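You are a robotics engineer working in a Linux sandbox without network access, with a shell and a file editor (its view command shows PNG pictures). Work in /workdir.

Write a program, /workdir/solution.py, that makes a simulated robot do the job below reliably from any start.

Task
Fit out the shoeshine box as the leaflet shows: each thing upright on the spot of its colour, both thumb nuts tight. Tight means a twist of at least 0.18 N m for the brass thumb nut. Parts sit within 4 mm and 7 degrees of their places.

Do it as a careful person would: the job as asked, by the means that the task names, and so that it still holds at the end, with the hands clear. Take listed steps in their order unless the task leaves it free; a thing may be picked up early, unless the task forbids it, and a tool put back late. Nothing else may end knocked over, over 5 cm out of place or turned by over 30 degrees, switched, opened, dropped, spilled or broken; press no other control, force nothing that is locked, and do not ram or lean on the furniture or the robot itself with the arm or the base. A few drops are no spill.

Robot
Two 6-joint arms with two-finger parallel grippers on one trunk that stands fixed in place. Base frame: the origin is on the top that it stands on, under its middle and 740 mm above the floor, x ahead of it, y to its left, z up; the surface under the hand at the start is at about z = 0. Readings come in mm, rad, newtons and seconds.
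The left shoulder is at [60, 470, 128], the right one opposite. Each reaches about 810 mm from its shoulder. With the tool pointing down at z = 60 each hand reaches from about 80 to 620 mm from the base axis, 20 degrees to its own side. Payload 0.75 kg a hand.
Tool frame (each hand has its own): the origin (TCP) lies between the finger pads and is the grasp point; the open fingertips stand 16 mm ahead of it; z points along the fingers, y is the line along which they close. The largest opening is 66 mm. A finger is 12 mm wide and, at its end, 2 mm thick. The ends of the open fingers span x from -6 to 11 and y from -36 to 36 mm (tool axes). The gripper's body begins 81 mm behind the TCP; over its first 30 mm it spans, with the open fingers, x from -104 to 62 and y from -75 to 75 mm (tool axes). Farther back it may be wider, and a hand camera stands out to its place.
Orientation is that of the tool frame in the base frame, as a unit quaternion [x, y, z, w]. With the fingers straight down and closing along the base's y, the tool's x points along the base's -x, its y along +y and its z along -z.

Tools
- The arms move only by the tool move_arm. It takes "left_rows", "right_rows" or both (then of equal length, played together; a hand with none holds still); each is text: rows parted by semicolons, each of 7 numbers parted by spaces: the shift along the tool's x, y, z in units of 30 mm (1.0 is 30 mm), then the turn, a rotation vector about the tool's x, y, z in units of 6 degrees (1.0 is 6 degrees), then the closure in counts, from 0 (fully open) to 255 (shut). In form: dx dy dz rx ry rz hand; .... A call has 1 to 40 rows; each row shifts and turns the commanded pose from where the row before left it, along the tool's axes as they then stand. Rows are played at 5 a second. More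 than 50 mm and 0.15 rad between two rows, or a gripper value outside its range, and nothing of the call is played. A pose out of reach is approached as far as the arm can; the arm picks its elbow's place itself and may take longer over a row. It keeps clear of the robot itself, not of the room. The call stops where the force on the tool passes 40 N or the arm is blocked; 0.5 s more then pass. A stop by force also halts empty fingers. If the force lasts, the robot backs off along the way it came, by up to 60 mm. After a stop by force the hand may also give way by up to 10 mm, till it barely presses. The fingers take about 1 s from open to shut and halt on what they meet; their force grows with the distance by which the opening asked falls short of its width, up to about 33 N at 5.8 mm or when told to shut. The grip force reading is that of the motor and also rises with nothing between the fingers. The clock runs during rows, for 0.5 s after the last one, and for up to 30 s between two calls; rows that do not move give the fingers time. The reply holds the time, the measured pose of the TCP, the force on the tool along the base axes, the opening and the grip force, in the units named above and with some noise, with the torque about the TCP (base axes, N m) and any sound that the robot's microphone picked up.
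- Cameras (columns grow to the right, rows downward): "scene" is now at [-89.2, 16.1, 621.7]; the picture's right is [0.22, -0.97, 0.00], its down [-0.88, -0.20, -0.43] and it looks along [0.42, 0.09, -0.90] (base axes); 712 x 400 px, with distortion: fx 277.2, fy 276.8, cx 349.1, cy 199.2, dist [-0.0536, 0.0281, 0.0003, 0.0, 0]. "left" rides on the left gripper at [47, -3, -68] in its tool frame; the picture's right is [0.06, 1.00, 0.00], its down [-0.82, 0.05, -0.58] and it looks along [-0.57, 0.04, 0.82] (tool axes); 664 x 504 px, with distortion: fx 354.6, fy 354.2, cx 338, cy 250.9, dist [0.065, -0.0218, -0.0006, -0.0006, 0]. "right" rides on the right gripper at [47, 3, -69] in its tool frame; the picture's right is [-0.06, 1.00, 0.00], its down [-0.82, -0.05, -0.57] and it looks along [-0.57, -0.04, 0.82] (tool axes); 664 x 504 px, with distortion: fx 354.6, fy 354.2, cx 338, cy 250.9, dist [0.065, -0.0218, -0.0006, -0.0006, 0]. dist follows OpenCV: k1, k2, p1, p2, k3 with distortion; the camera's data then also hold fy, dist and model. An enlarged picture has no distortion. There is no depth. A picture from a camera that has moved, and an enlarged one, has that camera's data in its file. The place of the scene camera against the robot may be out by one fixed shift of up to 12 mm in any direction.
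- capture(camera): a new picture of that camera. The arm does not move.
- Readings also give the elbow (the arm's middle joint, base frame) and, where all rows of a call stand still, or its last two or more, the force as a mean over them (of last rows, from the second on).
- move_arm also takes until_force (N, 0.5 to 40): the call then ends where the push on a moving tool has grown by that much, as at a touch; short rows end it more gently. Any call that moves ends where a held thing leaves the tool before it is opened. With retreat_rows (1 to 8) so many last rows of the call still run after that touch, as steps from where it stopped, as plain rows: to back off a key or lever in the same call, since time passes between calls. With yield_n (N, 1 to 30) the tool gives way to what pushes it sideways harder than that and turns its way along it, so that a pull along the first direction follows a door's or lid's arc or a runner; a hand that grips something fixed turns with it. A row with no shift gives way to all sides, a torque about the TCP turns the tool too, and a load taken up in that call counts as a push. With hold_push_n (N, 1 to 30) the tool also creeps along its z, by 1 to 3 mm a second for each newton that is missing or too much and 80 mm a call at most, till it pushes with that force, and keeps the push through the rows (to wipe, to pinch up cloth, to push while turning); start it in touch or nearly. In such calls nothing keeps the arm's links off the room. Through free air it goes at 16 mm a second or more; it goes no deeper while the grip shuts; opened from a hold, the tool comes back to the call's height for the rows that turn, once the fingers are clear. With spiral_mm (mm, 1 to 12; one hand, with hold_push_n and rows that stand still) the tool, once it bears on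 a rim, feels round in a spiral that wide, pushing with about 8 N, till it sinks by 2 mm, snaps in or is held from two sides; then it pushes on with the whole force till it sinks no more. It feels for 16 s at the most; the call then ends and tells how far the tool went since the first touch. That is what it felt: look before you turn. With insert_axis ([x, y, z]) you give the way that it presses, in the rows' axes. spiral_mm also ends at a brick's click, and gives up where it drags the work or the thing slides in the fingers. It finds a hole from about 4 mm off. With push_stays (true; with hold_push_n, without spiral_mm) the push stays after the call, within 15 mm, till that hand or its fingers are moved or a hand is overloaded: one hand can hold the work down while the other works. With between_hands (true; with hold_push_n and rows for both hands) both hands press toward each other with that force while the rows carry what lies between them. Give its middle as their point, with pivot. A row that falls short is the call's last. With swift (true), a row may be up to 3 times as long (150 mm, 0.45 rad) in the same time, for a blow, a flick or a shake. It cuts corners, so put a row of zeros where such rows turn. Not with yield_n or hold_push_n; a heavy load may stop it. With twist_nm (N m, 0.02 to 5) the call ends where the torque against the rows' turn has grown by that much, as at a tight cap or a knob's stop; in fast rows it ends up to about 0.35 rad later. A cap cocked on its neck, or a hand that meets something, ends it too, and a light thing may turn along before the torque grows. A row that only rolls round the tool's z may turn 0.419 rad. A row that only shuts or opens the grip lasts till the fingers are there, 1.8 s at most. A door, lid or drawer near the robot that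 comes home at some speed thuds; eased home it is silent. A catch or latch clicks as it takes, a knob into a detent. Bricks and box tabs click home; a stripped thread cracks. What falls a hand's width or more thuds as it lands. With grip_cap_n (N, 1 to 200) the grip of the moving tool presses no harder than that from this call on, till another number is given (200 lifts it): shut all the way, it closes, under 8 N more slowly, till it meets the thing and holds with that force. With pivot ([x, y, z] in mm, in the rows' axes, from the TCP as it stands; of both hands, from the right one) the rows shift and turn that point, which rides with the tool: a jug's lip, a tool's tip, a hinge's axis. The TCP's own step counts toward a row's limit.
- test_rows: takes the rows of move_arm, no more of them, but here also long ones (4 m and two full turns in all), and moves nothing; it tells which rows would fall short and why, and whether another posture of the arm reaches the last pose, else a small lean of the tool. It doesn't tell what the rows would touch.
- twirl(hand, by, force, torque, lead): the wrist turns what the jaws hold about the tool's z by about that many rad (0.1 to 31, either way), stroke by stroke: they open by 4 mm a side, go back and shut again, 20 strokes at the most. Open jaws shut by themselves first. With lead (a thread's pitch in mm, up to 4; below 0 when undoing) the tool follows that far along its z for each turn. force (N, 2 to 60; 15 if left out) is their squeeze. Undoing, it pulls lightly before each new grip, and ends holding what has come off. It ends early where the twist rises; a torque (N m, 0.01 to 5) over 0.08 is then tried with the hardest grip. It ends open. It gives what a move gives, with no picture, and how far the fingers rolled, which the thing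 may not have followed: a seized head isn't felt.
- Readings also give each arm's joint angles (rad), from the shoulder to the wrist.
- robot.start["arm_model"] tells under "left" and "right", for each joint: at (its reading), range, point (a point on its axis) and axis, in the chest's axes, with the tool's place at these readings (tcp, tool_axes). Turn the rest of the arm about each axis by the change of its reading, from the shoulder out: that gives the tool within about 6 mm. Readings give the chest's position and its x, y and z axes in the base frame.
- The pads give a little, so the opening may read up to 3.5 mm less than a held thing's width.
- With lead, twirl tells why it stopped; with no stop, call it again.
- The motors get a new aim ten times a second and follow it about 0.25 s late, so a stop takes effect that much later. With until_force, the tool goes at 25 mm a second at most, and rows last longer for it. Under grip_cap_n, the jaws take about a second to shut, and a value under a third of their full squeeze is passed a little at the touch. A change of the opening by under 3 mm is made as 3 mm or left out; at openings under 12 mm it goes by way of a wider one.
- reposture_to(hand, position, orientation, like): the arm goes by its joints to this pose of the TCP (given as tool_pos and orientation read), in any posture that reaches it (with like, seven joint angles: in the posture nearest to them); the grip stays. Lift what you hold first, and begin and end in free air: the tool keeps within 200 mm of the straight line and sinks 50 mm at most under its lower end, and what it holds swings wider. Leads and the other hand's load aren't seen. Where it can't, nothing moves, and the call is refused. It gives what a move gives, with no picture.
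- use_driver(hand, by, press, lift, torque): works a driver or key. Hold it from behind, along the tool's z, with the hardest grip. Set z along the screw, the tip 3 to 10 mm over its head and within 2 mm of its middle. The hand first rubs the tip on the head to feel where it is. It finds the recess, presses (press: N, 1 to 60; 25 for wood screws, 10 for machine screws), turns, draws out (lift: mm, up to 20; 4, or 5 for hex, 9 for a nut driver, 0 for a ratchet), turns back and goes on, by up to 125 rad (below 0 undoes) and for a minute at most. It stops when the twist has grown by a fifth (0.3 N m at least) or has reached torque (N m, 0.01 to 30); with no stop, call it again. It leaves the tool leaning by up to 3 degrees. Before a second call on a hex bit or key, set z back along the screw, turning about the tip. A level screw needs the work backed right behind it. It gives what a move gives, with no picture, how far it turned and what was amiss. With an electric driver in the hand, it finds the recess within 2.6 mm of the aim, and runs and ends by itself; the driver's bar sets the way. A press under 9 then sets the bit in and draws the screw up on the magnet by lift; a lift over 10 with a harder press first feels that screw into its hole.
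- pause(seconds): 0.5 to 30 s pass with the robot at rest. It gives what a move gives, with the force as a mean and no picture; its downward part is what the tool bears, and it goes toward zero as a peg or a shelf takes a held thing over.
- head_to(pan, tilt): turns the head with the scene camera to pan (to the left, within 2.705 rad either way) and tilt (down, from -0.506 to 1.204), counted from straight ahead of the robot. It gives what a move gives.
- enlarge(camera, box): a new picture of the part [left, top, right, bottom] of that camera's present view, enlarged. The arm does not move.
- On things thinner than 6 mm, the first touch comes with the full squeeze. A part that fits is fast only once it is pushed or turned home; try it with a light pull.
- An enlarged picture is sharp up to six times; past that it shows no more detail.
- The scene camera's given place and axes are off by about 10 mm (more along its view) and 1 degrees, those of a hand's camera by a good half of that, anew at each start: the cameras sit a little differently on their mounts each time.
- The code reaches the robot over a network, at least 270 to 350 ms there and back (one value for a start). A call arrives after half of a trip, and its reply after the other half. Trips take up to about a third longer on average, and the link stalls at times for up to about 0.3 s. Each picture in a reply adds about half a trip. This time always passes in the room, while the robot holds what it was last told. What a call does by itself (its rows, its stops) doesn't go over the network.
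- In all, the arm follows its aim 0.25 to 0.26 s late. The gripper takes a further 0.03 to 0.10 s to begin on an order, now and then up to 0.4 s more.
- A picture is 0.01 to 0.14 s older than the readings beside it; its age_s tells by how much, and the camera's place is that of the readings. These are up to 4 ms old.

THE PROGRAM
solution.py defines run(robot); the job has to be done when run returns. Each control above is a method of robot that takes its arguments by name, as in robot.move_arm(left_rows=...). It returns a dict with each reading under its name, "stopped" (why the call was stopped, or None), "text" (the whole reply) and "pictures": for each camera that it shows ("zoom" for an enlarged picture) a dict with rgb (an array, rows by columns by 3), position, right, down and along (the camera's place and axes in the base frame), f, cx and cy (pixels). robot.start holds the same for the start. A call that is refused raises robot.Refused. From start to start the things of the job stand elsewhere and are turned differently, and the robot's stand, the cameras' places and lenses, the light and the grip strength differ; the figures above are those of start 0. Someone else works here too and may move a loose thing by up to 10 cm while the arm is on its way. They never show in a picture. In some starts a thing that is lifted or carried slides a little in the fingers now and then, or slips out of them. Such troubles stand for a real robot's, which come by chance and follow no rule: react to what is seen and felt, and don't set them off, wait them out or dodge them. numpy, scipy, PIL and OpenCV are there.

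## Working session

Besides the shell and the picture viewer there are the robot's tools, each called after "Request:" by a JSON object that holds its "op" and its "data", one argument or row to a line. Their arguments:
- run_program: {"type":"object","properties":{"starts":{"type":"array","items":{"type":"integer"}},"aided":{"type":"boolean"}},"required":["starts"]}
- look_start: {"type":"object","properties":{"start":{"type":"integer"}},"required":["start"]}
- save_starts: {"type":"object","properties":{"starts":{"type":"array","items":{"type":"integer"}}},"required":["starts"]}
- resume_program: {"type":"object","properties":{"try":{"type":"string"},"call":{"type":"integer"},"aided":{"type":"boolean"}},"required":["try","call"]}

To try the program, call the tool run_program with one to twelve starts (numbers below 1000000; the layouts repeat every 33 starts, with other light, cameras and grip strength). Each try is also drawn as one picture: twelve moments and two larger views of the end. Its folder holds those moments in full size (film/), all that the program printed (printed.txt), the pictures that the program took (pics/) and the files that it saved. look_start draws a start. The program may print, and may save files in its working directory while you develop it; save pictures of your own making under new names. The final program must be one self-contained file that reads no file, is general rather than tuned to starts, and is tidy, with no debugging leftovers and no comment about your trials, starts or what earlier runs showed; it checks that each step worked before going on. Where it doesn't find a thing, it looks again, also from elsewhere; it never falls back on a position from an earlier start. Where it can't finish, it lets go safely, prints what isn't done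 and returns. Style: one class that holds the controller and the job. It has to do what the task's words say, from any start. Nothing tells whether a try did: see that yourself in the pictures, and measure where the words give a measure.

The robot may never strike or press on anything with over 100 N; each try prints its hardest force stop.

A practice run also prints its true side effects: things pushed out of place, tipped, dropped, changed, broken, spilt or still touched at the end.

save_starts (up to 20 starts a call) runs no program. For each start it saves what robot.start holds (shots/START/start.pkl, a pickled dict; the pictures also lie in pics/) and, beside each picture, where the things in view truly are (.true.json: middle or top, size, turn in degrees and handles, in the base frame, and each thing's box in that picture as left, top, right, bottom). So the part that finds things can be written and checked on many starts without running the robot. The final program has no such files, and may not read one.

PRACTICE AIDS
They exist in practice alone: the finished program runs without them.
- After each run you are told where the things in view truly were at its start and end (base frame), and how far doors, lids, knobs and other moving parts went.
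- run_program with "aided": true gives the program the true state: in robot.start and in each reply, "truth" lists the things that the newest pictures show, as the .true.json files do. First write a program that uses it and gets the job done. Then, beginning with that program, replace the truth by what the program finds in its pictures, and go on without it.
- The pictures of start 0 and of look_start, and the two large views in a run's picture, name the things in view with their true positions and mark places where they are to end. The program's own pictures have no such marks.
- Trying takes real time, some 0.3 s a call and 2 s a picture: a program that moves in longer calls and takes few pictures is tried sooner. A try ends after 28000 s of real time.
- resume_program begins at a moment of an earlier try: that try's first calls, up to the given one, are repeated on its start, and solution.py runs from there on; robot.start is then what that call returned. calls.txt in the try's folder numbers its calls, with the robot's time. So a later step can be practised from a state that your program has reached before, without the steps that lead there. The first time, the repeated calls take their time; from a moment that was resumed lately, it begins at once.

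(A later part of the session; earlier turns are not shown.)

Request:
{"op": "run_program", "data": {
  "starts": [31,24,26,27,28,29,32,0,2,3,4,5],
  "aided": true
}}

```text
start 31: the program ran to its end; ended at 1839 s after 814 calls; force stops 0; side effects: none; picture: runs/038_start31/film.png
truly, at the start (base frame, mm): shoeshine box middle [306.0, 72.0, 74.0], turned -88.0 degrees; long divider middle [249.0, 393.0, 34.0], turned -102.0 degrees; short divider middle [181.0, 408.0, 34.0], turned -102.0 degrees; short divider middle [215.0, 401.0, 34.0], turned -102.0 degrees; blue cleaner bottle middle [278.0, -104.0, 48.0], turned -92.0 degrees; white whitener bottle middle [131.0, -82.0, 48.0], turned 53.0 degrees; yellow dauber brush middle [346.0, -414.0, 39.0], turned -171.0 degrees; black cream jar middle [364.0, -167.0, 28.0], turned -18.0 degrees; red cream jar middle [276.0, -208.0, 28.0], turned 109.0 degrees; green cream jar middle [119.0, -323.0, 28.0], turned 147.0 degrees; bridge bar middle [95.0, 202.0, 12.0], turned -80.0 degrees; green footrest middle [487.0, 370.0, 11.0], turned -70.0 degrees; brass thumb nut middle [199.0, -101.0, 8.0], turned 88.0 degrees; brass thumb nut middle [170.0, 62.0, 8.0], turned -71.0 degrees; leaflet middle [524.0, 7.0, 133.0], turned -86.0 degrees; wooden divider holder middle [215.0, 401.0, 13.0], turned -102.0 degrees
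truly, at the end (base frame, mm): shoeshine box middle [304.0, 74.0, 74.0], turned -88.0 degrees; long divider middle [304.0, 74.0, 33.0], turned -87.0 degrees; short divider middle [303.0, 112.0, 33.0], turned -178.0 degrees; short divider middle [306.0, 34.0, 33.0], turned -178.0 degrees; blue cleaner bottle middle [337.0, 154.0, 59.0], turned -76.0 degrees; white whitener bottle middle [341.0, 75.0, 59.0], turned 10.0 degrees; yellow dauber brush middle [343.0, -4.0, 50.0], turned 85.0 degrees; black cream jar middle [264.0, 152.0, 39.0], turned -46.0 degrees; red cream jar middle [271.0, 73.0, 39.0], turned -81.0 degrees; green cream jar middle [274.0, -6.0, 39.0], turned -141.0 degrees; bridge bar middle [305.0, 73.0, 133.0], turned -87.0 degrees; green footrest middle [305.0, 73.0, 145.0], turned -87.0 degrees; brass thumb nut middle [310.0, -52.0, 142.0], turned 76.0 degrees; brass thumb nut middle [299.0, 200.0, 142.0], turned 6.0 degrees; wooden divider holder middle [207.0, 404.0, 13.0], turned -101.0 degrees
Setback: the right arm was held up on its way
The box is fitted out.

start 24: the program ran to its end; ended at 2249 s after 882 calls; force stops 0; side effects: none; picture: runs/038_start24/film.png
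truly, at the start (base frame, mm): shoeshine box middle [318.0, 30.0, 74.0], turned -91.0 degrees; long divider middle [322.0, 335.0, 34.0], turned -87.0 degrees; short divider middle [252.0, 331.0, 34.0], turned -87.0 degrees; short divider middle [287.0, 333.0, 34.0], turned -87.0 degrees; blue cleaner bottle middle [385.0, -312.0, 48.0], turned 34.0 degrees; white whitener bottle middle [269.0, -350.0, 48.0], turned -175.0 degrees; yellow dauber brush middle [205.0, -313.0, 39.0], turned 58.0 degrees; black cream jar middle [135.0, -142.0, 28.0], turned 90.0 degrees; red cream jar middle [457.0, -31.0, 28.0], turned 42.0 degrees; green cream jar middle [262.0, -182.0, 28.0], turned 1.0 degrees; bridge bar middle [136.0, 70.0, 12.0], turned -110.0 degrees; green footrest middle [442.0, 297.0, 11.0], turned -117.0 degrees; brass thumb nut middle [544.0, -200.0, 8.0], turned -140.0 degrees; brass thumb nut middle [424.0, -202.0, 8.0], turned -125.0 degrees; leaflet middle [624.0, 87.0, 133.0], turned -91.0 degrees; wooden divider holder middle [287.0, 333.0, 13.0], turned -87.0 degrees
truly, at the end (base frame, mm): shoeshine box middle [263.0, 15.0, 74.0], turned -119.0 degrees; long divider middle [263.0, 15.0, 33.0], turned -119.0 degrees; short divider middle [282.0, 49.0, 33.0], turned -29.0 degrees; short divider middle [244.0, -19.0, 33.0], turned -29.0 degrees; blue cleaner bottle middle [331.0, 69.0, 59.0], turned 21.0 degrees; white whitener bottle middle [296.0, -1.0, 59.0], turned -173.0 degrees; yellow dauber brush middle [259.0, -72.0, 50.0], turned 16.0 degrees; black cream jar middle [270.0, 100.0, 39.0], turned -133.0 degrees; red cream jar middle [233.0, 32.0, 39.0], turned -28.0 degrees; green cream jar middle [195.0, -36.0, 39.0], turned 94.0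 degrees; bridge bar middle [262.0, 15.0, 134.0], turned -119.0 degrees; green footrest middle [442.0, 297.0, 11.0], turned -117.0 degrees; brass thumb nut middle [323.0, 126.0, 142.0], turned -26.0 degrees; brass thumb nut middle [202.0, -94.0, 142.0], turned -165.0 degrees; wooden divider holder middle [270.0, 335.0, 13.0], turned -85.0 degrees
Setback: the right arm was held up on its way
Setback: the left arm was held up on its way
Setback: the nut 1 is not where it was
Setback: the nut 1 is not where it was
Setback: the nut 1 is not between the fingers
Setback: the nut 1 is not between the fingers
Setback: the nut 1 is not between the fingers
Setback: the nut 1 is not between the fingers
Not done: nut 1, footrest

start 26: the program ran to its end; ended at 1713 s after 733 calls; force stops 0; side effects: none; picture: runs/038_start26/film.png
truly, at the start (base frame, mm): shoeshine box middle [282.0, -21.0, 74.0], turned -88.0 degrees; long divider middle [188.0, 270.0, 34.0], turned -75.0 degrees; short divider middle [121.0, 252.0, 34.0], turned -75.0 degrees; short divider middle [155.0, 261.0, 34.0], turned -75.0 degrees; blue cleaner bottle middle [423.0, -483.0, 48.0], turned 46.0 degrees; white whitener bottle middle [141.0, -237.0, 48.0], turned -98.0 degrees; yellow dauber brush middle [402.0, -119.0, 39.0], turned -173.0 degrees; black cream jar middle [228.0, -497.0, 28.0], turned -121.0 degrees; red cream jar middle [285.0, -281.0, 28.0], turned 112.0 degrees; green cream jar middle [432.0, -269.0, 28.0], turned -103.0 degrees; bridge bar middle [115.0, -41.0, 12.0], turned -106.0 degrees; green footrest middle [401.0, 247.0, 11.0], turned -90.0 degrees; brass thumb nut middle [71.0, -319.0, 8.0], turned -105.0 degrees; brass thumb nut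 middle [273.0, -409.0, 8.0], turned -127.0 degrees; leaflet middle [572.0, -22.0, 133.0], turned -90.0 degrees; wooden divider holder middle [155.0, 261.0, 13.0], turned -75.0 degrees
truly, at the end (base frame, mm): shoeshine box middle [282.0, -22.0, 74.0], turned -88.0 degrees; long divider middle [282.0, -22.0, 33.0], turned -88.0 degrees; short divider middle [282.0, -61.0, 33.0], turned 2.0 degrees; short divider middle [281.0, 17.0, 33.0], turned 2.0 degrees; blue cleaner bottle middle [315.0, 58.0, 59.0], turned 139.0 degrees; white whitener bottle middle [317.0, -21.0, 59.0], turned -111.0 degrees; yellow dauber brush middle [319.0, -100.0, 50.0], turned -126.0 degrees; black cream jar middle [244.0, 57.0, 39.0], turned 91.0 degrees; red cream jar middle [248.0, -22.0, 39.0], turned -142.0 degrees; green cream jar middle [249.0, -102.0, 39.0], turned -131.0 degrees; bridge bar middle [282.0, -21.0, 133.0], turned -88.0 degrees; green footrest middle [283.0, -22.0, 145.0], turned -88.0 degrees; brass thumb nut middle [286.0, -148.0, 142.0], turned -174.0 degrees; brass thumb nut middle [278.0, 104.0, 142.0], turned -132.0 degrees; wooden divider holder middle [155.0, 262.0, 13.0], turned -75.0 degrees
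The box is fitted out.

start 27: the program ran to its end; ended at 1660 s after 689 calls; force stops 0; side effects: none; picture: runs/038_start27/film.png
truly, at the start (base frame, mm): shoeshine box middle [284.0, 18.0, 74.0], turned -95.0 degrees; long divider middle [291.0, 308.0, 34.0], turned -63.0 degrees; short divider middle [229.0, 276.0, 34.0], turned -63.0 degrees; short divider middle [260.0, 292.0, 34.0], turned -63.0 degrees; blue cleaner bottle middle [149.0, -172.0, 48.0], turned -90.0 degrees; white whitener bottle middle [418.0, -140.0, 48.0], turned -139.0 degrees; yellow dauber brush middle [211.0, -364.0, 39.0], turned -18.0 degrees; black cream jar middle [445.0, -290.0, 28.0], turned 8.0 degrees; red cream jar middle [296.0, -222.0, 28.0], turned 120.0 degrees; green cream jar middle [310.0, -314.0, 28.0], turned -90.0 degrees; bridge bar middle [146.0, 28.0, 12.0], turned -90.0 degrees; green footrest middle [420.0, 240.0, 11.0], turned 91.0 degrees; brass thumb nut middle [80.0, -302.0, 8.0], turned 95.0 degrees; brass thumb nut middle [408.0, 27.0, 8.0], turned 66.0 degrees; wooden divider holder middle [260.0, 292.0, 13.0], turned -63.0 degrees
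truly, at the end (base frame, mm): shoeshine box middle [283.0, 19.0, 74.0], turned -94.0 degrees; long divider middle [283.0, 19.0, 33.0], turned -94.0 degrees; short divider middle [286.0, 58.0, 33.0], turned -4.0 degrees; short divider middle [280.0, -20.0, 33.0], turned -4.0 degrees; blue cleaner bottle middle [325.0, 97.0, 59.0], turned -5.0 degrees; white whitener bottle middle [316.0, 16.0, 59.0], turned -129.0 degrees; yellow dauber brush middle [312.0, -63.0, 50.0], turned 9.0 degrees; black cream jar middle [253.0, 102.0, 39.0], turned 47.0 degrees; red cream jar middle [247.0, 21.0, 39.0], turned -139.0 degrees; green cream jar middle [243.0, -57.0, 39.0], turned -4.0 degrees; bridge bar middle [283.0, 20.0, 133.0], turned -94.0 degrees; green footrest middle [283.0, 19.0, 145.0], turned -94.0 degrees; brass thumb nut middle [274.0, -107.0, 142.0], turned 69.0 degrees; brass thumb nut middle [292.0, 145.0, 142.0], turned 44.0 degrees; wooden divider holder middle [256.0, 291.0, 13.0], turned -62.0 degrees
The box is fitted out.

start 28: the program ran to its end; ended at 1747 s after 755 calls; force stops 0; side effects: none; picture: runs/038_start28/film.png
truly, at the start (base frame, mm): shoeshine box middle [349.0, 62.0, 74.0], turned -88.0 degrees; long divider middle [218.0, 299.0, 34.0], turned -105.0 degrees; short divider middle [151.0, 317.0, 34.0], turned -105.0 degrees; short divider middle [185.0, 308.0, 34.0], turned -105.0 degrees; blue cleaner bottle middle [319.0, -342.0, 48.0], turned -137.0 degrees; white whitener bottle middle [361.0, -150.0, 48.0], turned 92.0 degrees; yellow dauber brush middle [82.0, -173.0, 39.0], turned 69.0 degrees; black cream jar middle [566.0, -184.0, 28.0], turned -117.0 degrees; red cream jar middle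 [221.0, -299.0, 28.0], turned 139.0 degrees; green cream jar middle [364.0, -229.0, 28.0], turned -83.0 degrees; bridge bar middle [221.0, -15.0, 12.0], turned 84.0 degrees; green footrest middle [393.0, 379.0, 11.0], turned -54.0 degrees; brass thumb nut middle [485.0, 125.0, 8.0], turned 96.0 degrees; brass thumb nut middle [474.0, -20.0, 8.0], turned 100.0 degrees; wooden divider holder middle [185.0, 308.0, 13.0], turned -105.0 degrees; leaflet middle [620.0, 97.0, 133.0], turned -92.0 degrees
truly, at the end (base frame, mm): shoeshine box middle [348.0, 62.0, 74.0], turned -88.0 degrees; long divider middle [348.0, 62.0, 33.0], turned -88.0 degrees; short divider middle [345.0, 101.0, 33.0], turned -178.0 degrees; short divider middle [349.0, 23.0, 33.0], turned 3.0 degrees; blue cleaner bottle middle [378.0, 141.0, 59.0], turned -165.0 degrees; white whitener bottle middle [383.0, 63.0, 59.0], turned 65.0 degrees; yellow dauber brush middle [385.0, -16.0, 50.0], turned 101.0 degrees; black cream jar middle [309.0, 139.0, 39.0], turned -129.0 degrees; red cream jar middle [311.0, 60.0, 39.0], turned 143.0 degrees; green cream jar middle [316.0, -17.0, 39.0], turned -140.0 degrees; bridge bar middle [347.0, 62.0, 133.0], turned 92.0 degrees; green footrest middle [348.0, 62.0, 145.0], turned -88.0 degrees; brass thumb nut middle [342.0, 188.0, 142.0], turned 96.0 degrees; brass thumb nut middle [353.0, -64.0, 142.0], turned 94.0 degrees; wooden divider holder middle [176.0, 312.0, 13.0], turned -104.0 degrees
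The box is fitted out.

start 29: the program ran to its end; ended at 1943 s after 809 calls; force stops 0; side effects: none; picture: runs/038_start29/film.png
truly, at the start (base frame, mm): shoeshine box middle [324.0, 56.0, 74.0], turned -90.0 degrees; long divider middle [302.0, 393.0, 34.0], turned -88.0 degrees; short divider middle [232.0, 390.0, 34.0], turned -88.0 degrees; short divider middle [267.0, 391.0, 34.0], turned -88.0 degrees; blue cleaner bottle middle [229.0, -254.0, 48.0], turned 69.0 degrees; white whitener bottle middle [344.0, -281.0, 48.0], turned -159.0 degrees; yellow dauber brush middle [453.0, -73.0, 39.0], turned 74.0 degrees; black cream jar middle [267.0, -173.0, 28.0], turned 77.0 degrees; red cream jar middle [97.0, -181.0, 28.0], turned -178.0 degrees; green cream jar middle [181.0, -329.0, 28.0], turned 78.0 degrees; bridge bar middle [187.0, 101.0, 12.0], turned -83.0 degrees; green footrest middle [431.0, 330.0, 11.0], turned -32.0 degrees; brass thumb nut middle [348.0, -157.0, 8.0], turned -84.0 degrees; brass thumb nut middle [174.0, -171.0, 8.0], turned 114.0 degrees; wooden divider holder middle [267.0, 391.0, 13.0], turned -88.0 degrees; leaflet middle [627.0, 7.0, 133.0], turned -89.0 degrees
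truly, at the end (base frame, mm): shoeshine box middle [324.0, 53.0, 74.0], turned -91.0 degrees; long divider middle [324.0, 53.0, 33.0], turned -91.0 degrees; short divider middle [324.0, 92.0, 33.0], turned 179.0 degrees; short divider middle [323.0, 14.0, 33.0], turned -1.0 degrees; blue cleaner bottle middle [360.0, 132.0, 59.0], turned 9.0 degrees; white whitener bottle middle [360.0, 53.0, 59.0], turned -11.0 degrees; yellow dauber brush middle [358.0, -25.0, 50.0], turned 43.0 degrees; black cream jar middle [288.0, 133.0, 39.0], turned -13.0 degrees; red cream jar middle [289.0, 54.0, 39.0], turned 166.0 degrees; green cream jar middle [287.0, -26.0, 39.0], turned -179.0 degrees; bridge bar middle [324.0, 54.0, 133.0], turned -91.0 degrees; green footrest middle [325.0, 53.0, 145.0], turned -90.0 degrees; brass thumb nut middle [323.0, -73.0, 142.0], turned -30.0 degrees; brass thumb nut middle [326.0, 179.0, 142.0], turned 153.0 degrees; wooden divider holder middle [255.0, 392.0, 13.0], turned -88.0 degrees
The box is fitted out.

start 32: the program ran to its end; ended at 2123 s after 876 calls; force stops 0; side effects: none; picture: runs/038_start32/film.png
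truly, at the start (base frame, mm): shoeshine box middle [334.0, 68.0, 74.0], turned 109.0 degrees; long divider middle [262.0, 377.0, 34.0], turned -86.0 degrees; short divider middle [192.0, 372.0, 34.0], turned -86.0 degrees; short divider middle [227.0, 375.0, 34.0], turned -86.0 degrees; blue cleaner bottle middle [124.0, -149.0, 48.0], turned 33.0 degrees; white whitener bottle middle [266.0, -301.0, 48.0], turned -173.0 degrees; yellow dauber brush middle [231.0, -134.0, 39.0], turned -170.0 degrees; black cream jar middle [299.0, -176.0, 28.0], turned -174.0 degrees; red cream jar middle [374.0, -221.0, 28.0], turned 154.0 degrees; green cream jar middle [473.0, -320.0, 28.0], turned -147.0 degrees; bridge bar middle [129.0, 66.0, 12.0], turned 75.0 degrees; green footrest middle [416.0, 435.0, 11.0], turned -59.0 degrees; brass thumb nut middle [110.0, -283.0, 8.0], turned 80.0 degrees; brass thumb nut middle [451.0, -161.0, 8.0], turned 137.0 degrees; leaflet middle [622.0, 42.0, 133.0], turned -90.0 degrees; wooden divider holder middle [227.0, 375.0, 13.0], turned -86.0 degrees
truly, at the end (base frame, mm): shoeshine box middle [329.0, 65.0, 74.0], turned 108.0 degrees; long divider middle [329.0, 65.0, 33.0], turned -72.0 degrees; short divider middle [317.0, 102.0, 33.0], turned -162.0 degrees; short divider middle [340.0, 28.0, 33.0], turned 18.0 degrees; blue cleaner bottle middle [320.0, -21.0, 59.0], turned -70.0 degrees; white whitener bottle middle [297.0, 55.0, 59.0], turned -155.0 degrees; yellow dauber brush middle [272.0, 129.0, 50.0], turned -78.0 degrees; black cream jar middle [387.0, -1.0, 39.0], turned -127.0 degrees; red cream jar middle [363.0, 76.0, 39.0], turned 7.0 degrees; green cream jar middle [338.0, 150.0, 39.0], turned 157.0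 degrees; bridge bar middle [329.0, 64.0, 133.0], turned 108.0 degrees; green footrest middle [329.0, 64.0, 145.0], turned 108.0 degrees; brass thumb nut middle [368.0, -55.0, 142.0], turned -101.0 degrees; brass thumb nut middle [291.0, 185.0, 142.0], turned 81.0 degrees; wooden divider holder middle [220.0, 375.0, 13.0], turned -86.0 degrees
The box is fitted out.

start 0: the program ran to its end; ended at 1959 s after 811 calls; force stops 0; side effects: none; picture: runs/038_start0/film.png
truly, at the start (base frame, mm): shoeshine box middle [297.0, 81.0, 74.0], turned -83.0 degrees; long divider middle [266.0, 369.0, 34.0], turned -100.0 degrees; short divider middle [197.0, 380.0, 34.0], turned -100.0 degrees; short divider middle [231.0, 374.0, 34.0], turned -100.0 degrees; blue cleaner bottle middle [386.0, -298.0, 48.0], turned 89.0 degrees; white whitener bottle middle [352.0, -358.0, 48.0], turned -14.0 degrees; yellow dauber brush middle [231.0, -120.0, 39.0], turned 125.0 degrees; black cream jar middle [139.0, -281.0, 28.0], turned -74.0 degrees; red cream jar middle [179.0, -206.0, 28.0], turned 151.0 degrees; green cream jar middle [271.0, -255.0, 28.0], turned 126.0 degrees; bridge bar middle [144.0, 42.0, 12.0], turned -90.0 degrees; green footrest middle [433.0, 331.0, 11.0], turned 42.0 degrees; brass thumb nut middle [255.0, -382.0, 8.0], turned -102.0 degrees; brass thumb nut middle [495.0, -344.0, 8.0], turned 14.0 degrees; leaflet middle [573.0, -40.0, 133.0], turned -91.0 degrees; wooden divider holder middle [231.0, 374.0, 13.0], turned -100.0 degrees
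truly, at the end (base frame, mm): shoeshine box middle [297.0, 79.0, 74.0], turned -84.0 degrees; long divider middle [298.0, 79.0, 33.0], turned -84.0 degrees; short divider middle [293.0, 118.0, 33.0], turned -174.0 degrees; short divider middle [302.0, 40.0, 33.0], turned -174.0 degrees; blue cleaner bottle middle [324.0, 161.0, 59.0], turned 6.0 degrees; white whitener bottle middle [333.0, 83.0, 59.0], turned -52.0 degrees; yellow dauber brush middle [341.0, 4.0, 50.0], turned 118.0 degrees; black cream jar middle [255.0, 153.0, 39.0], turned 171.0 degrees; red cream jar middle [262.0, 75.0, 39.0], turned -66.0 degrees; green cream jar middle [271.0, -3.0, 39.0], turned 57.0 degrees; bridge bar middle [298.0, 80.0, 133.0], turned -84.0 degrees; green footrest middle [298.0, 80.0, 145.0], turned -84.0 degrees; brass thumb nut middle [284.0, 205.0, 142.0], turned -91.0 degrees; brass thumb nut middle [311.0, -46.0, 142.0], turned 8.0 degrees; wooden divider holder middle [218.0, 378.0, 13.0], turned -100.0 degrees
Setback: the right arm was held up on its way
The box is fitted out.

start 2: the program ran to its end; ended at 1730 s after 730 calls; force stops 0; side effects: none; picture: runs/038_start2/film.png
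truly, at the start (base frame, mm): shoeshine box middle [385.0, 55.0, 74.0], turned -80.0 degrees; long divider middle [314.0, 349.0, 34.0], turned -74.0 degrees; short divider middle [247.0, 330.0, 34.0], turned -74.0 degrees; short divider middle [281.0, 339.0, 34.0], turned -74.0 degrees; blue cleaner bottle middle [122.0, -158.0, 48.0], turned -90.0 degrees; white whitener bottle middle [356.0, -337.0, 48.0], turned 99.0 degrees; yellow dauber brush middle [461.0, -219.0, 39.0], turned 177.0 degrees; black cream jar middle [234.0, -260.0, 28.0], turned -53.0 degrees; red cream jar middle [431.0, -359.0, 28.0], turned 109.0 degrees; green cream jar middle [184.0, -385.0, 28.0], turned -28.0 degrees; bridge bar middle [207.0, 52.0, 12.0], turned -77.0 degrees; green footrest middle [439.0, 355.0, 11.0], turned -118.0 degrees; brass thumb nut middle [112.0, -77.0, 8.0], turned -154.0 degrees; brass thumb nut middle [251.0, -153.0, 8.0], turned -119.0 degrees; leaflet middle [636.0, -8.0, 133.0], turned -90.0 degrees; wooden divider holder middle [281.0, 339.0, 13.0], turned -74.0 degrees
truly, at the end (base frame, mm): shoeshine box middle [383.0, 57.0, 74.0], turned -80.0 degrees; long divider middle [382.0, 57.0, 33.0], turned -80.0 degrees; short divider middle [389.0, 18.0, 33.0], turned 10.0 degrees; short divider middle [375.0, 95.0, 33.0], turned 10.0 degrees; blue cleaner bottle middle [403.0, 140.0, 59.0], turned 70.0 degrees; white whitener bottle middle [418.0, 64.0, 59.0], turned -159.0 degrees; yellow dauber brush middle [431.0, -14.0, 50.0], turned -9.0 degrees; black cream jar middle [335.0, 129.0, 39.0], turned 62.0 degrees; red cream jar middle [348.0, 51.0, 39.0], turned 149.0 degrees; green cream jar middle [362.0, -27.0, 39.0], turned 117.0 degrees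; bridge bar middle [383.0, 56.0, 133.0], turned -80.0 degrees; green footrest middle [384.0, 56.0, 145.0], turned -80.0 degrees; brass thumb nut middle [361.0, 181.0, 142.0], turned -137.0 degrees; brass thumb nut middle [405.0, -67.0, 142.0], turned 55.0 degrees; wooden divider holder middle [268.0, 339.0, 13.0], turned -74.0 degrees
Setback: the short divider 1 has turned in the fingers
The box is fitted out.

start 3: the program ran to its end; ended at 1862 s after 807 calls; force stops 0; side effects: none; picture: runs/038_start3/film.png
truly, at the start (base frame, mm): shoeshine box middle [331.0, 68.0, 74.0], turned -88.0 degrees; long divider middle [288.0, 337.0, 34.0], turned -99.0 degrees; short divider middle [219.0, 348.0, 34.0], turned -99.0 degrees; short divider middle [254.0, 342.0, 34.0], turned -99.0 degrees; blue cleaner bottle middle [423.0, -376.0, 48.0], turned 73.0 degrees; white whitener bottle middle [303.0, -281.0, 48.0], turned -113.0 degrees; yellow dauber brush middle [465.0, 13.0, 39.0], turned 104.0 degrees; black cream jar middle [388.0, -122.0, 28.0], turned -6.0 degrees; red cream jar middle [407.0, -213.0, 28.0], turned 94.0 degrees; green cream jar middle [78.0, -162.0, 28.0], turned 141.0 degrees; bridge bar middle [105.0, 245.0, 12.0], turned 106.0 degrees; green footrest middle [382.0, 349.0, 11.0], turned 98.0 degrees; brass thumb nut middle [469.0, -114.0, 8.0], turned 164.0 degrees; brass thumb nut middle [510.0, -211.0, 8.0], turned -108.0 degrees; wooden divider holder middle [254.0, 342.0, 13.0], turned -99.0 degrees; leaflet middle [619.0, 91.0, 133.0], turned -91.0 degrees
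truly, at the end (base frame, mm): shoeshine box middle [330.0, 69.0, 74.0], turned -88.0 degrees; long divider middle [330.0, 69.0, 33.0], turned -88.0 degrees; short divider middle [329.0, 108.0, 33.0], turned 2.0 degrees; short divider middle [331.0, 30.0, 33.0], turned 2.0 degrees; blue cleaner bottle middle [363.0, 150.0, 59.0], turned 150.0 degrees; white whitener bottle middle [365.0, 71.0, 59.0], turned -172.0 degrees; yellow dauber brush middle [367.0, -8.0, 50.0], turned 91.0 degrees; black cream jar middle [292.0, 147.0, 39.0], turned -63.0 degrees; red cream jar middle [293.0, 67.0, 39.0], turned 94.0 degrees; green cream jar middle [299.0, -10.0, 39.0], turned 22.0 degrees; bridge bar middle [330.0, 69.0, 133.0], turned 92.0 degrees; green footrest middle [330.0, 69.0, 145.0], turned -88.0 degrees; brass thumb nut middle [335.0, -57.0, 142.0], turned 84.0 degrees; brass thumb nut middle [325.0, 195.0, 142.0], turned -85.0 degrees; wooden divider holder middle [240.0, 345.0, 13.0], turned -99.0 degrees
Setback: the bar has turned in the fingers
The box is fitted out.

start 4: the program ran to its end; ended at 1728 s after 741 calls; force stops 0; side effects: none; picture: runs/038_start4/film.png
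truly, at the start (base frame, mm): shoeshine box middle [337.0, 71.0, 74.0], turned -90.0 degrees; long divider middle [275.0, 374.0, 34.0], turned -90.0 degrees; short divider middle [205.0, 374.0, 34.0], turned -90.0 degrees; short divider middle [240.0, 374.0, 34.0], turned -90.0 degrees; blue cleaner bottle middle [335.0, -284.0, 48.0], turned -179.0 degrees; white whitener bottle middle [568.0, -121.0, 48.0], turned 87.0 degrees; yellow dauber brush middle [303.0, -357.0, 39.0], turned 116.0 degrees; black cream jar middle [166.0, -162.0, 28.0], turned -26.0 degrees; red cream jar middle [394.0, -180.0, 28.0], turned -56.0 degrees; green cream jar middle [309.0, -109.0, 28.0], turned 79.0 degrees; bridge bar middle [188.0, 109.0, 12.0], turned 96.0 degrees; green footrest middle [397.0, 320.0, 11.0], turned -150.0 degrees; brass thumb nut middle [479.0, 88.0, 8.0], turned -56.0 degrees; brass thumb nut middle [151.0, -66.0, 8.0], turned -16.0 degrees; wooden divider holder middle [240.0, 374.0, 13.0], turned -90.0 degrees; leaflet middle [628.0, 154.0, 133.0], turned -89.0 degrees
truly, at the end (base frame, mm): shoeshine box middle [333.0, 70.0, 74.0], turned -92.0 degrees; long divider middle [333.0, 70.0, 33.0], turned -92.0 degrees; short divider middle [334.0, 109.0, 33.0], turned 178.0 degrees; short divider middle [332.0, 31.0, 33.0], turned -2.0 degrees; blue cleaner bottle middle [371.0, 147.0, 59.0], turned -166.0 degrees; white whitener bottle middle [369.0, 70.0, 59.0], turned 116.0 degrees; yellow dauber brush middle [365.0, -10.0, 50.0], turned 174.0 degrees; black cream jar middle [301.0, 151.0, 39.0], turned 61.0 degrees; red cream jar middle [298.0, 72.0, 39.0], turned -57.0 degrees; green cream jar middle [295.0, -8.0, 39.0], turned -43.0 degrees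; bridge bar middle [333.0, 70.0, 133.0], turned 88.0 degrees; green footrest middle [334.0, 69.0, 145.0], turned -92.0 degrees; brass thumb nut middle [329.0, -56.0, 142.0], turned -104.0 degrees; brass thumb nut middle [337.0, 196.0, 142.0], turned 1.0 degrees; wooden divider holder middle [229.0, 376.0, 13.0], turned -89.0 degrees
The box is fitted out.

start 5: the program ran to its end; ended at 2072 s after 855 calls; force stops 0; side effects: none; picture: runs/038_start5/film.png
truly, at the start (base frame, mm): shoeshine box middle [354.0, -89.0, 74.0], turned 92.0 degrees; long divider middle [301.0, 318.0, 34.0], turned -90.0 degrees; short divider middle [231.0, 318.0, 34.0], turned -90.0 degrees; short divider middle [266.0, 318.0, 34.0], turned -90.0 degrees; blue cleaner bottle middle [557.0, -444.0, 48.0], turned -55.0 degrees; white whitener bottle middle [322.0, -275.0, 48.0], turned -89.0 degrees; yellow dauber brush middle [365.0, -415.0, 39.0], turned 121.0 degrees; black cream jar middle [420.0, -305.0, 28.0], turned 170.0 degrees; red cream jar middle [181.0, -161.0, 28.0], turned 69.0 degrees; green cream jar middle [90.0, -241.0, 28.0], turned -88.0 degrees; bridge bar middle [158.0, 97.0, 12.0], turned -124.0 degrees; green footrest middle [416.0, 120.0, 11.0], turned -9.0 degrees; brass thumb nut middle [187.0, -251.0, 8.0], turned 77.0 degrees; brass thumb nut middle [137.0, -356.0, 8.0], turned -125.0 degrees; leaflet middle [628.0, 45.0, 133.0], turned -92.0 degrees; wooden divider holder middle [266.0, 318.0, 13.0], turned -90.0 degrees
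truly, at the end (base frame, mm): shoeshine box middle [350.0, -93.0, 74.0], turned 93.0 degrees; long divider middle [350.0, -93.0, 33.0], turned 93.0 degrees; short divider middle [347.0, -54.0, 33.0], turned 3.0 degrees; short divider middle [352.0, -131.0, 33.0], turned 3.0 degrees; blue cleaner bottle middle [320.0, -173.0, 59.0], turned -97.0 degrees; white whitener bottle middle [314.0, -96.0, 59.0], turned -71.0 degrees; yellow dauber brush middle [311.0, -17.0, 50.0], turned 168.0 degrees; black cream jar middle [388.0, -171.0, 39.0], turned -139.0 degrees; red cream jar middle [386.0, -91.0, 39.0], turned 26.0 degrees; green cream jar middle [380.0, -12.0, 39.0], turned 119.0 degrees; bridge bar middle [350.0, -92.0, 133.0], turned -87.0 degrees; green footrest middle [350.0, -92.0, 145.0], turned 93.0 degrees; brass thumb nut middle [344.0, 33.0, 142.0], turned -140.0 degrees; brass thumb nut middle [356.0, -219.0, 142.0], turned -120.0 degrees; wooden divider holder middle [253.0, 320.0, 13.0], turned -91.0 degrees
Setback: the short divider 2 has turned in the fingers
Setback: the green jar is not where it was
The box is fitted out.
```

```bash
cd /workdir; grep -E "VERDICT|TROUBLE|MISPL|REVOK|STOP |out of reach" runs/038_*/log.txt | sed 's/runs.038_//; s/.log.txt//' | cut -c1-360
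```

```text
start0:358 move_arm STOP stopped in row 6 (right hand): the held thing left the tool; the commanded pose is now the measured one stopped in row 6 (right hand): the held thing left the tool; the commanded pose is now the measured one
start0:TROUBLE 359 the right arm was held up on its way
start0:REVOKED {'red jar'}
start0:MISPLACED black jar [4.1 -0.3 0.1 | 0.1 -0.2 165.1]
start0:651 move_arm STOP stopped in row 39 (left hand): the torque grew by the amount asked; the commanded pose is now the measured one stopped in row 39 (left hand): the torque grew by the amount asked; the commanded pose is now the measured one
start0:756 move_arm STOP stopped in row 3 (right hand): the torque grew by the amount asked; the commanded pose is now the measured one stopped in row 3 (right hand): the torque grew by the amount asked; the commanded pose is now the measured one
start0:VERDICT t1958 long div 1.4/0, short div 1 1.0/0, short div 2 1.4/0, brush 1.4(0.2 0.9 -1.0), white 1.6(-0.2 1.2 -1.0), blue 1.1(0.3 0.4 -1.0), green 1.2(-0.2 0.6 -1.0), red 1.1(0.3 -0.2 -1.0), black 1.7(1.0 1.0 -1.0), bar 1.4/0, nut 1 0.7, nut 2 0.9, footrest 1.4/0
start2:TROUBLE 120 the short divider 1 has turned in the fingers
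start2:575 move_arm STOP stopped in row 39 (left hand): the torque grew by the amount asked; the commanded pose is now the measured one stopped in row 39 (left hand): the torque grew by the amount asked; the commanded pose is now the measured one
start2:675 move_arm STOP stopped in row 39 (right hand): the torque grew by the amount asked; the commanded pose is now the measured one stopped in row 39 (right hand): the torque grew by the amount asked; the commanded pose is now the measured one
start2:VERDICT t1728 long div 1.4/0, short div 1 1.4/0, short div 2 1.6/0, brush 1.2(-0.7 -0.1 -1.0), white 1.5(-0.8 0.7 -1.0), blue 1.5(0.7 -0.9 -1.0), green 1.0(0.1 -0.3 -1.0), red 1.1(-0.2 -0.5 -1.0), black 1.1(-0.2 0.2 -1.0), bar 1.0/0, nut 1 0.1, nut 2 0.1, footrest 1.4/0
start24:MISPLACED white bottle [2.3 -1.6 0.0 | 0.1 -0.0 120.2]
start24:MISPLACED blue bottle [2.6 -1.0 0.1 | -0.0 -0.0 59.9]
start24:420 move_arm STOP stopped in row 4 (right hand): the held thing left the tool; the commanded pose is now the measured one stopped in row 4 (right hand): the held thing left the tool; the commanded pose is now the measured one
start24:TROUBLE 421 the right arm was held up on its way
start24:MISPLACED black jar [0.1 2.5 -2.5 | -0.8 -0.2 -135.0]
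start24:624 move_arm STOP stopped in row 7 (left hand): the held thing left the tool; the commanded pose is now the measured one stopped in row 7 (left hand): the held thing left the tool; the commanded pose is now the measured one
start24:TROUBLE 625 the left arm was held up on its way
start24:TROUBLE 639 the nut 1 is not where it was
start24:753 move_arm STOP stopped in row 39 (left hand): the torque grew by the amount asked; the commanded pose is now the measured one stopped in row 39 (left hand): the torque grew by the amount asked; the commanded pose is now the measured one
start24:TROUBLE 776 the nut 1 is not where it was
start24:TROUBLE 823 the nut 1 is not between the fingers
start24:TROUBLE 842 the nut 1 is not between the fingers
start24:TROUBLE 860 the nut 1 is not between the fingers
start24:TROUBLE 877 the nut 1 is not between the fingers
start24:VERDICT t2247 long div 1.0/0, short div 1 1.0/0, short div 2 1.0/0, brush 3.9(-1.0 3.7 -1.0)!!, white 2.8(-2.0 1.6 -1.0), blue 2.3(-1.2 -1.7 -1.0), green 1.8(-1.4 0.3 -1.0), red 1.2(-0.3 0.5 -1.0), black 1.6(1.3 -0.1 -1.0), bar 1.0/0, nut 1 1.3, nut 2 1.2, footrest 359.9/2!!
start26:538 move_arm STOP stopped in row 37 (left hand): the torque grew by the amount asked; the commanded pose is now the measured one stopped in row 37 (left hand): the torque grew by the amount asked; the commanded pose is now the measured one
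start26:673 move_arm STOP stopped in row 39 (right hand): the torque grew by the amount asked; the commanded pose is now the measured one stopped in row 39 (right hand): the torque grew by the amount asked; the commanded pose is now the measured one
start26:VERDICT t1712 long div 1.0/0, short div 1 1.7/0, short div 2 1.1/0, brush 1.3(0.2 -0.7 -1.0), white 1.0(0.2 0.0 -1.0), blue 1.3(0.2 0.8 -1.0), green 1.3(-0.2 -0.8 -1.0), red 1.9(-1.2 1.0 -1.0), black 1.6(-1.3 -0.2 -1.0), bar 1.0/0, nut 1 0.4, nut 2 0.4, footrest 1.0/0
start27:530 move_arm STOP stopped in row 6 (left hand): the torque grew by the amount asked; the commanded pose is now the measured one stopped in row 6 (left hand): the torque grew by the amount asked; the commanded pose is now the measured one
start27:634 move_arm STOP stopped in row 39 (right hand): the torque grew by the amount asked; the commanded pose is now the measured one stopped in row 39 (right hand): the torque grew by the amount asked; the commanded pose is now the measured one
start27:VERDICT t1659 long div 1.0/0, short div 1 1.0/0, short div 2 1.0/0, brush 1.3(0.8 -0.4 -1.0), white 2.2(0.7 -1.9 -1.0), blue 2.5(-1.7 1.5 -1.0), green 1.1(-0.4 0.4 -1.0), red 1.5(0.5 -1.1 -1.0), black 2.1(-1.7 -0.7 -1.0), bar 1.0/0, nut 1 0.4, nut 2 0.4, footrest 0.0/0
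start28:541 move_arm STOP stopped in row 3 (left hand): the torque grew by the amount asked; the commanded pose is now the measured one stopped in row 3 (left hand): the torque grew by the amount asked; the commanded pose is now the measured one
start28:693 move_arm STOP stopped in row 3 (right hand): the torque grew by the amount asked; the commanded pose is now the measured one stopped in row 3 (right hand): the torque grew by the amount asked; the commanded pose is now the measured one
start28:VERDICT t1746 long div 1.0/0, short div 1 1.9/0, short div 2 1.1/1, brush 1.3(0.2 -0.7 -1.0), white 1.0(0.2 0.0 -1.0), blue 2.7(1.1 -2.3 -1.0), green 1.6(-1.2 0.3 -1.0), red 2.4(0.7 -2.0 -1.0), black 1.8(0.7 -1.3 -1.0), bar 1.0/0, nut 1 1.6, nut 2 0.6, footrest 0.0/0
start29:MISPLACED green jar [1.6 -1.8 0.0 | -0.2 0.1 -164.8]
start29:MISPLACED red jar [1.8 -2.0 0.2 | 0.1 0.0 75.3]
start29:641 move_arm STOP stopped in row 3 (left hand): the torque grew by the amount asked; the commanded pose is now the measured one stopped in row 3 (left hand): the torque grew by the amount asked; the commanded pose is now the measured one
start29:751 move_arm STOP stopped in row 39 (right hand): the torque grew by the amount asked; the commanded pose is now the measured one stopped in row 39 (right hand): the torque grew by the amount asked; the commanded pose is now the measured one
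start29:VERDICT t1941 long div 1.0/0, short div 1 1.2/0, short div 2 1.0/0, brush 1.9(-1.6 0.4 -1.0), white 1.5(-0.6 1.0 -1.0), blue 1.2(-0.6 -0.4 -1.0), green 1.3(0.6 -0.6 -1.0), red 1.1(-0.4 -0.0 -1.0), black 2.6(-0.4 -2.4 -1.0), bar 1.0/0, nut 1 1.2, nut 2 0.2, footrest 1.0/1
start3:TROUBLE 436 the bar has turned in the fingers
start3:618 move_arm STOP stopped in row 5 (left hand): the torque grew by the amount asked; the commanded pose is now the measured one stopped in row 5 (left hand): the torque grew by the amount asked; the commanded pose is now the measured one
start3:741 move_arm STOP stopped in row 4 (right hand): the torque grew by the amount asked; the commanded pose is now the measured one stopped in row 4 (right hand): the torque grew by the amount asked; the commanded pose is now the measured one
start3:VERDICT t1861 long div 1.0/0, short div 1 1.1/0, short div 2 1.1/0, brush 1.4(-0.8 -0.7 -1.0), white 1.3(-0.8 0.0 -1.0), blue 1.5(-0.8 0.8 -1.0), green 2.0(-1.1 1.3 -1.0), red 2.4(0.7 -2.0 -1.0), black 1.1(-0.3 -0.3 -1.0), bar 0.0/0, nut 1 0.6, nut 2 0.6, footrest 0.0/0
start31:371 move_arm STOP stopped in row 7 (right hand): the held thing left the tool; the commanded pose is now the measured one stopped in row 7 (right hand): the held thing left the tool; the commanded pose is now the measured one
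start31:TROUBLE 372 the right arm was held up on its way
start31:MISPLACED black jar [2.5 -1.5 0.0 | 0.1 0.0 60.2]
start31:618 move_arm STOP stopped in row 4 (left hand): the torque grew by the amount asked; the commanded pose is now the measured one stopped in row 4 (left hand): the torque grew by the amount asked; the commanded pose is now the measured one
start31:738 move_arm STOP stopped in row 3 (right hand): the torque grew by the amount asked; the commanded pose is now the measured one stopped in row 3 (right hand): the torque grew by the amount asked; the commanded pose is now the measured one
start31:VERDICT t1838 long div 1.0/1, short div 1 1.4/0, short div 2 1.6/0, brush 1.6(0.3 1.3 -1.0), white 2.3(0.3 2.0 -1.0), blue 1.3(0.2 0.8 -1.0), green 2.4(-0.1 2.2 -1.0), red 2.2(-0.2 2.0 -1.0), black 2.5(-0.3 -2.3 -1.0), bar 1.4/1, nut 1 1.6, nut 2 0.6, footrest 1.4/1
start32:MISPLACED black jar [4.1 0.7 -0.2 | 0.2 0.1 -89.9]
start32:685 move_arm STOP stopped in row 3 (left hand): the torque grew by the amount asked; the commanded pose is now the measured one stopped in row 3 (left hand): the torque grew by the amount asked; the commanded pose is now the measured one
start32:810 move_arm STOP stopped in row 4 (right hand): the torque grew by the amount asked; the commanded pose is now the measured one stopped in row 4 (right hand): the torque grew by the amount asked; the commanded pose is now the measured one
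start32:VERDICT t2122 long div 1.0/0, short div 1 1.0/0, short div 2 1.5/0, brush 1.3(-0.5 -0.6 -1.0), white 1.8(0.4 -1.5 -1.0), blue 1.0(-0.0 0.1 -1.0), green 1.4(-0.9 0.2 -1.0), red 1.2(-0.0 -0.7 -1.0), black 2.0(-1.7 0.2 -1.0), bar 1.0/0, nut 1 0.2, nut 2 1.0, footrest 1.0/0
start4:538 move_arm STOP stopped in row 39 (left hand): the torque grew by the amount asked; the commanded pose is now the measured one stopped in row 39 (left hand): the torque grew by the amount asked; the commanded pose is now the measured one
start4:667 move_arm STOP stopped in row 38 (right hand): the torque grew by the amount asked; the commanded pose is now the measured one stopped in row 38 (right hand): the torque grew by the amount asked; the commanded pose is now the measured one
start4:VERDICT t1727 long div 1.0/0, short div 1 1.1/0, short div 2 1.1/0, brush 1.0(-0.2 -0.2 -1.0), white 1.9(-1.3 1.0 -1.0), blue 1.3(0.7 0.3 -1.0), green 1.1(0.3 -0.3 -1.0), red 1.3(-0.8 -0.0 -1.0), black 1.3(-0.8 0.2 -1.0), bar 0.0/0, nut 1 0.4, nut 2 0.4, footrest 1.4/0
start5:TROUBLE 98 the short divider 2 has turned in the fingers
start5:TROUBLE 377 the green jar is not where it was
start5:630 move_arm STOP stopped in row 6 (left hand): the torque grew by the amount asked; the commanded pose is now the measured one stopped in row 6 (left hand): the torque grew by the amount asked; the commanded pose is now the measured one
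start5:756 move_arm STOP stopped in row 4 (right hand): the torque grew by the amount asked; the commanded pose is now the measured one stopped in row 4 (right hand): the torque grew by the amount asked; the commanded pose is now the measured one
start5:VERDICT t2071 long div 1.0/0, short div 1 1.4/0, short div 2 1.4/0, brush 1.5(-1.1 -0.0 -1.0), white 1.9(-1.1 1.1 -1.0), blue 1.5(0.7 -0.9 -1.0), green 1.3(0.3 0.8 -1.0), red 1.5(0.1 -1.1 -1.0), black 1.8(-0.9 1.1 -1.0), bar 1.0/0, nut 1 0.6, nut 2 0.6, footrest 1.0/0
```

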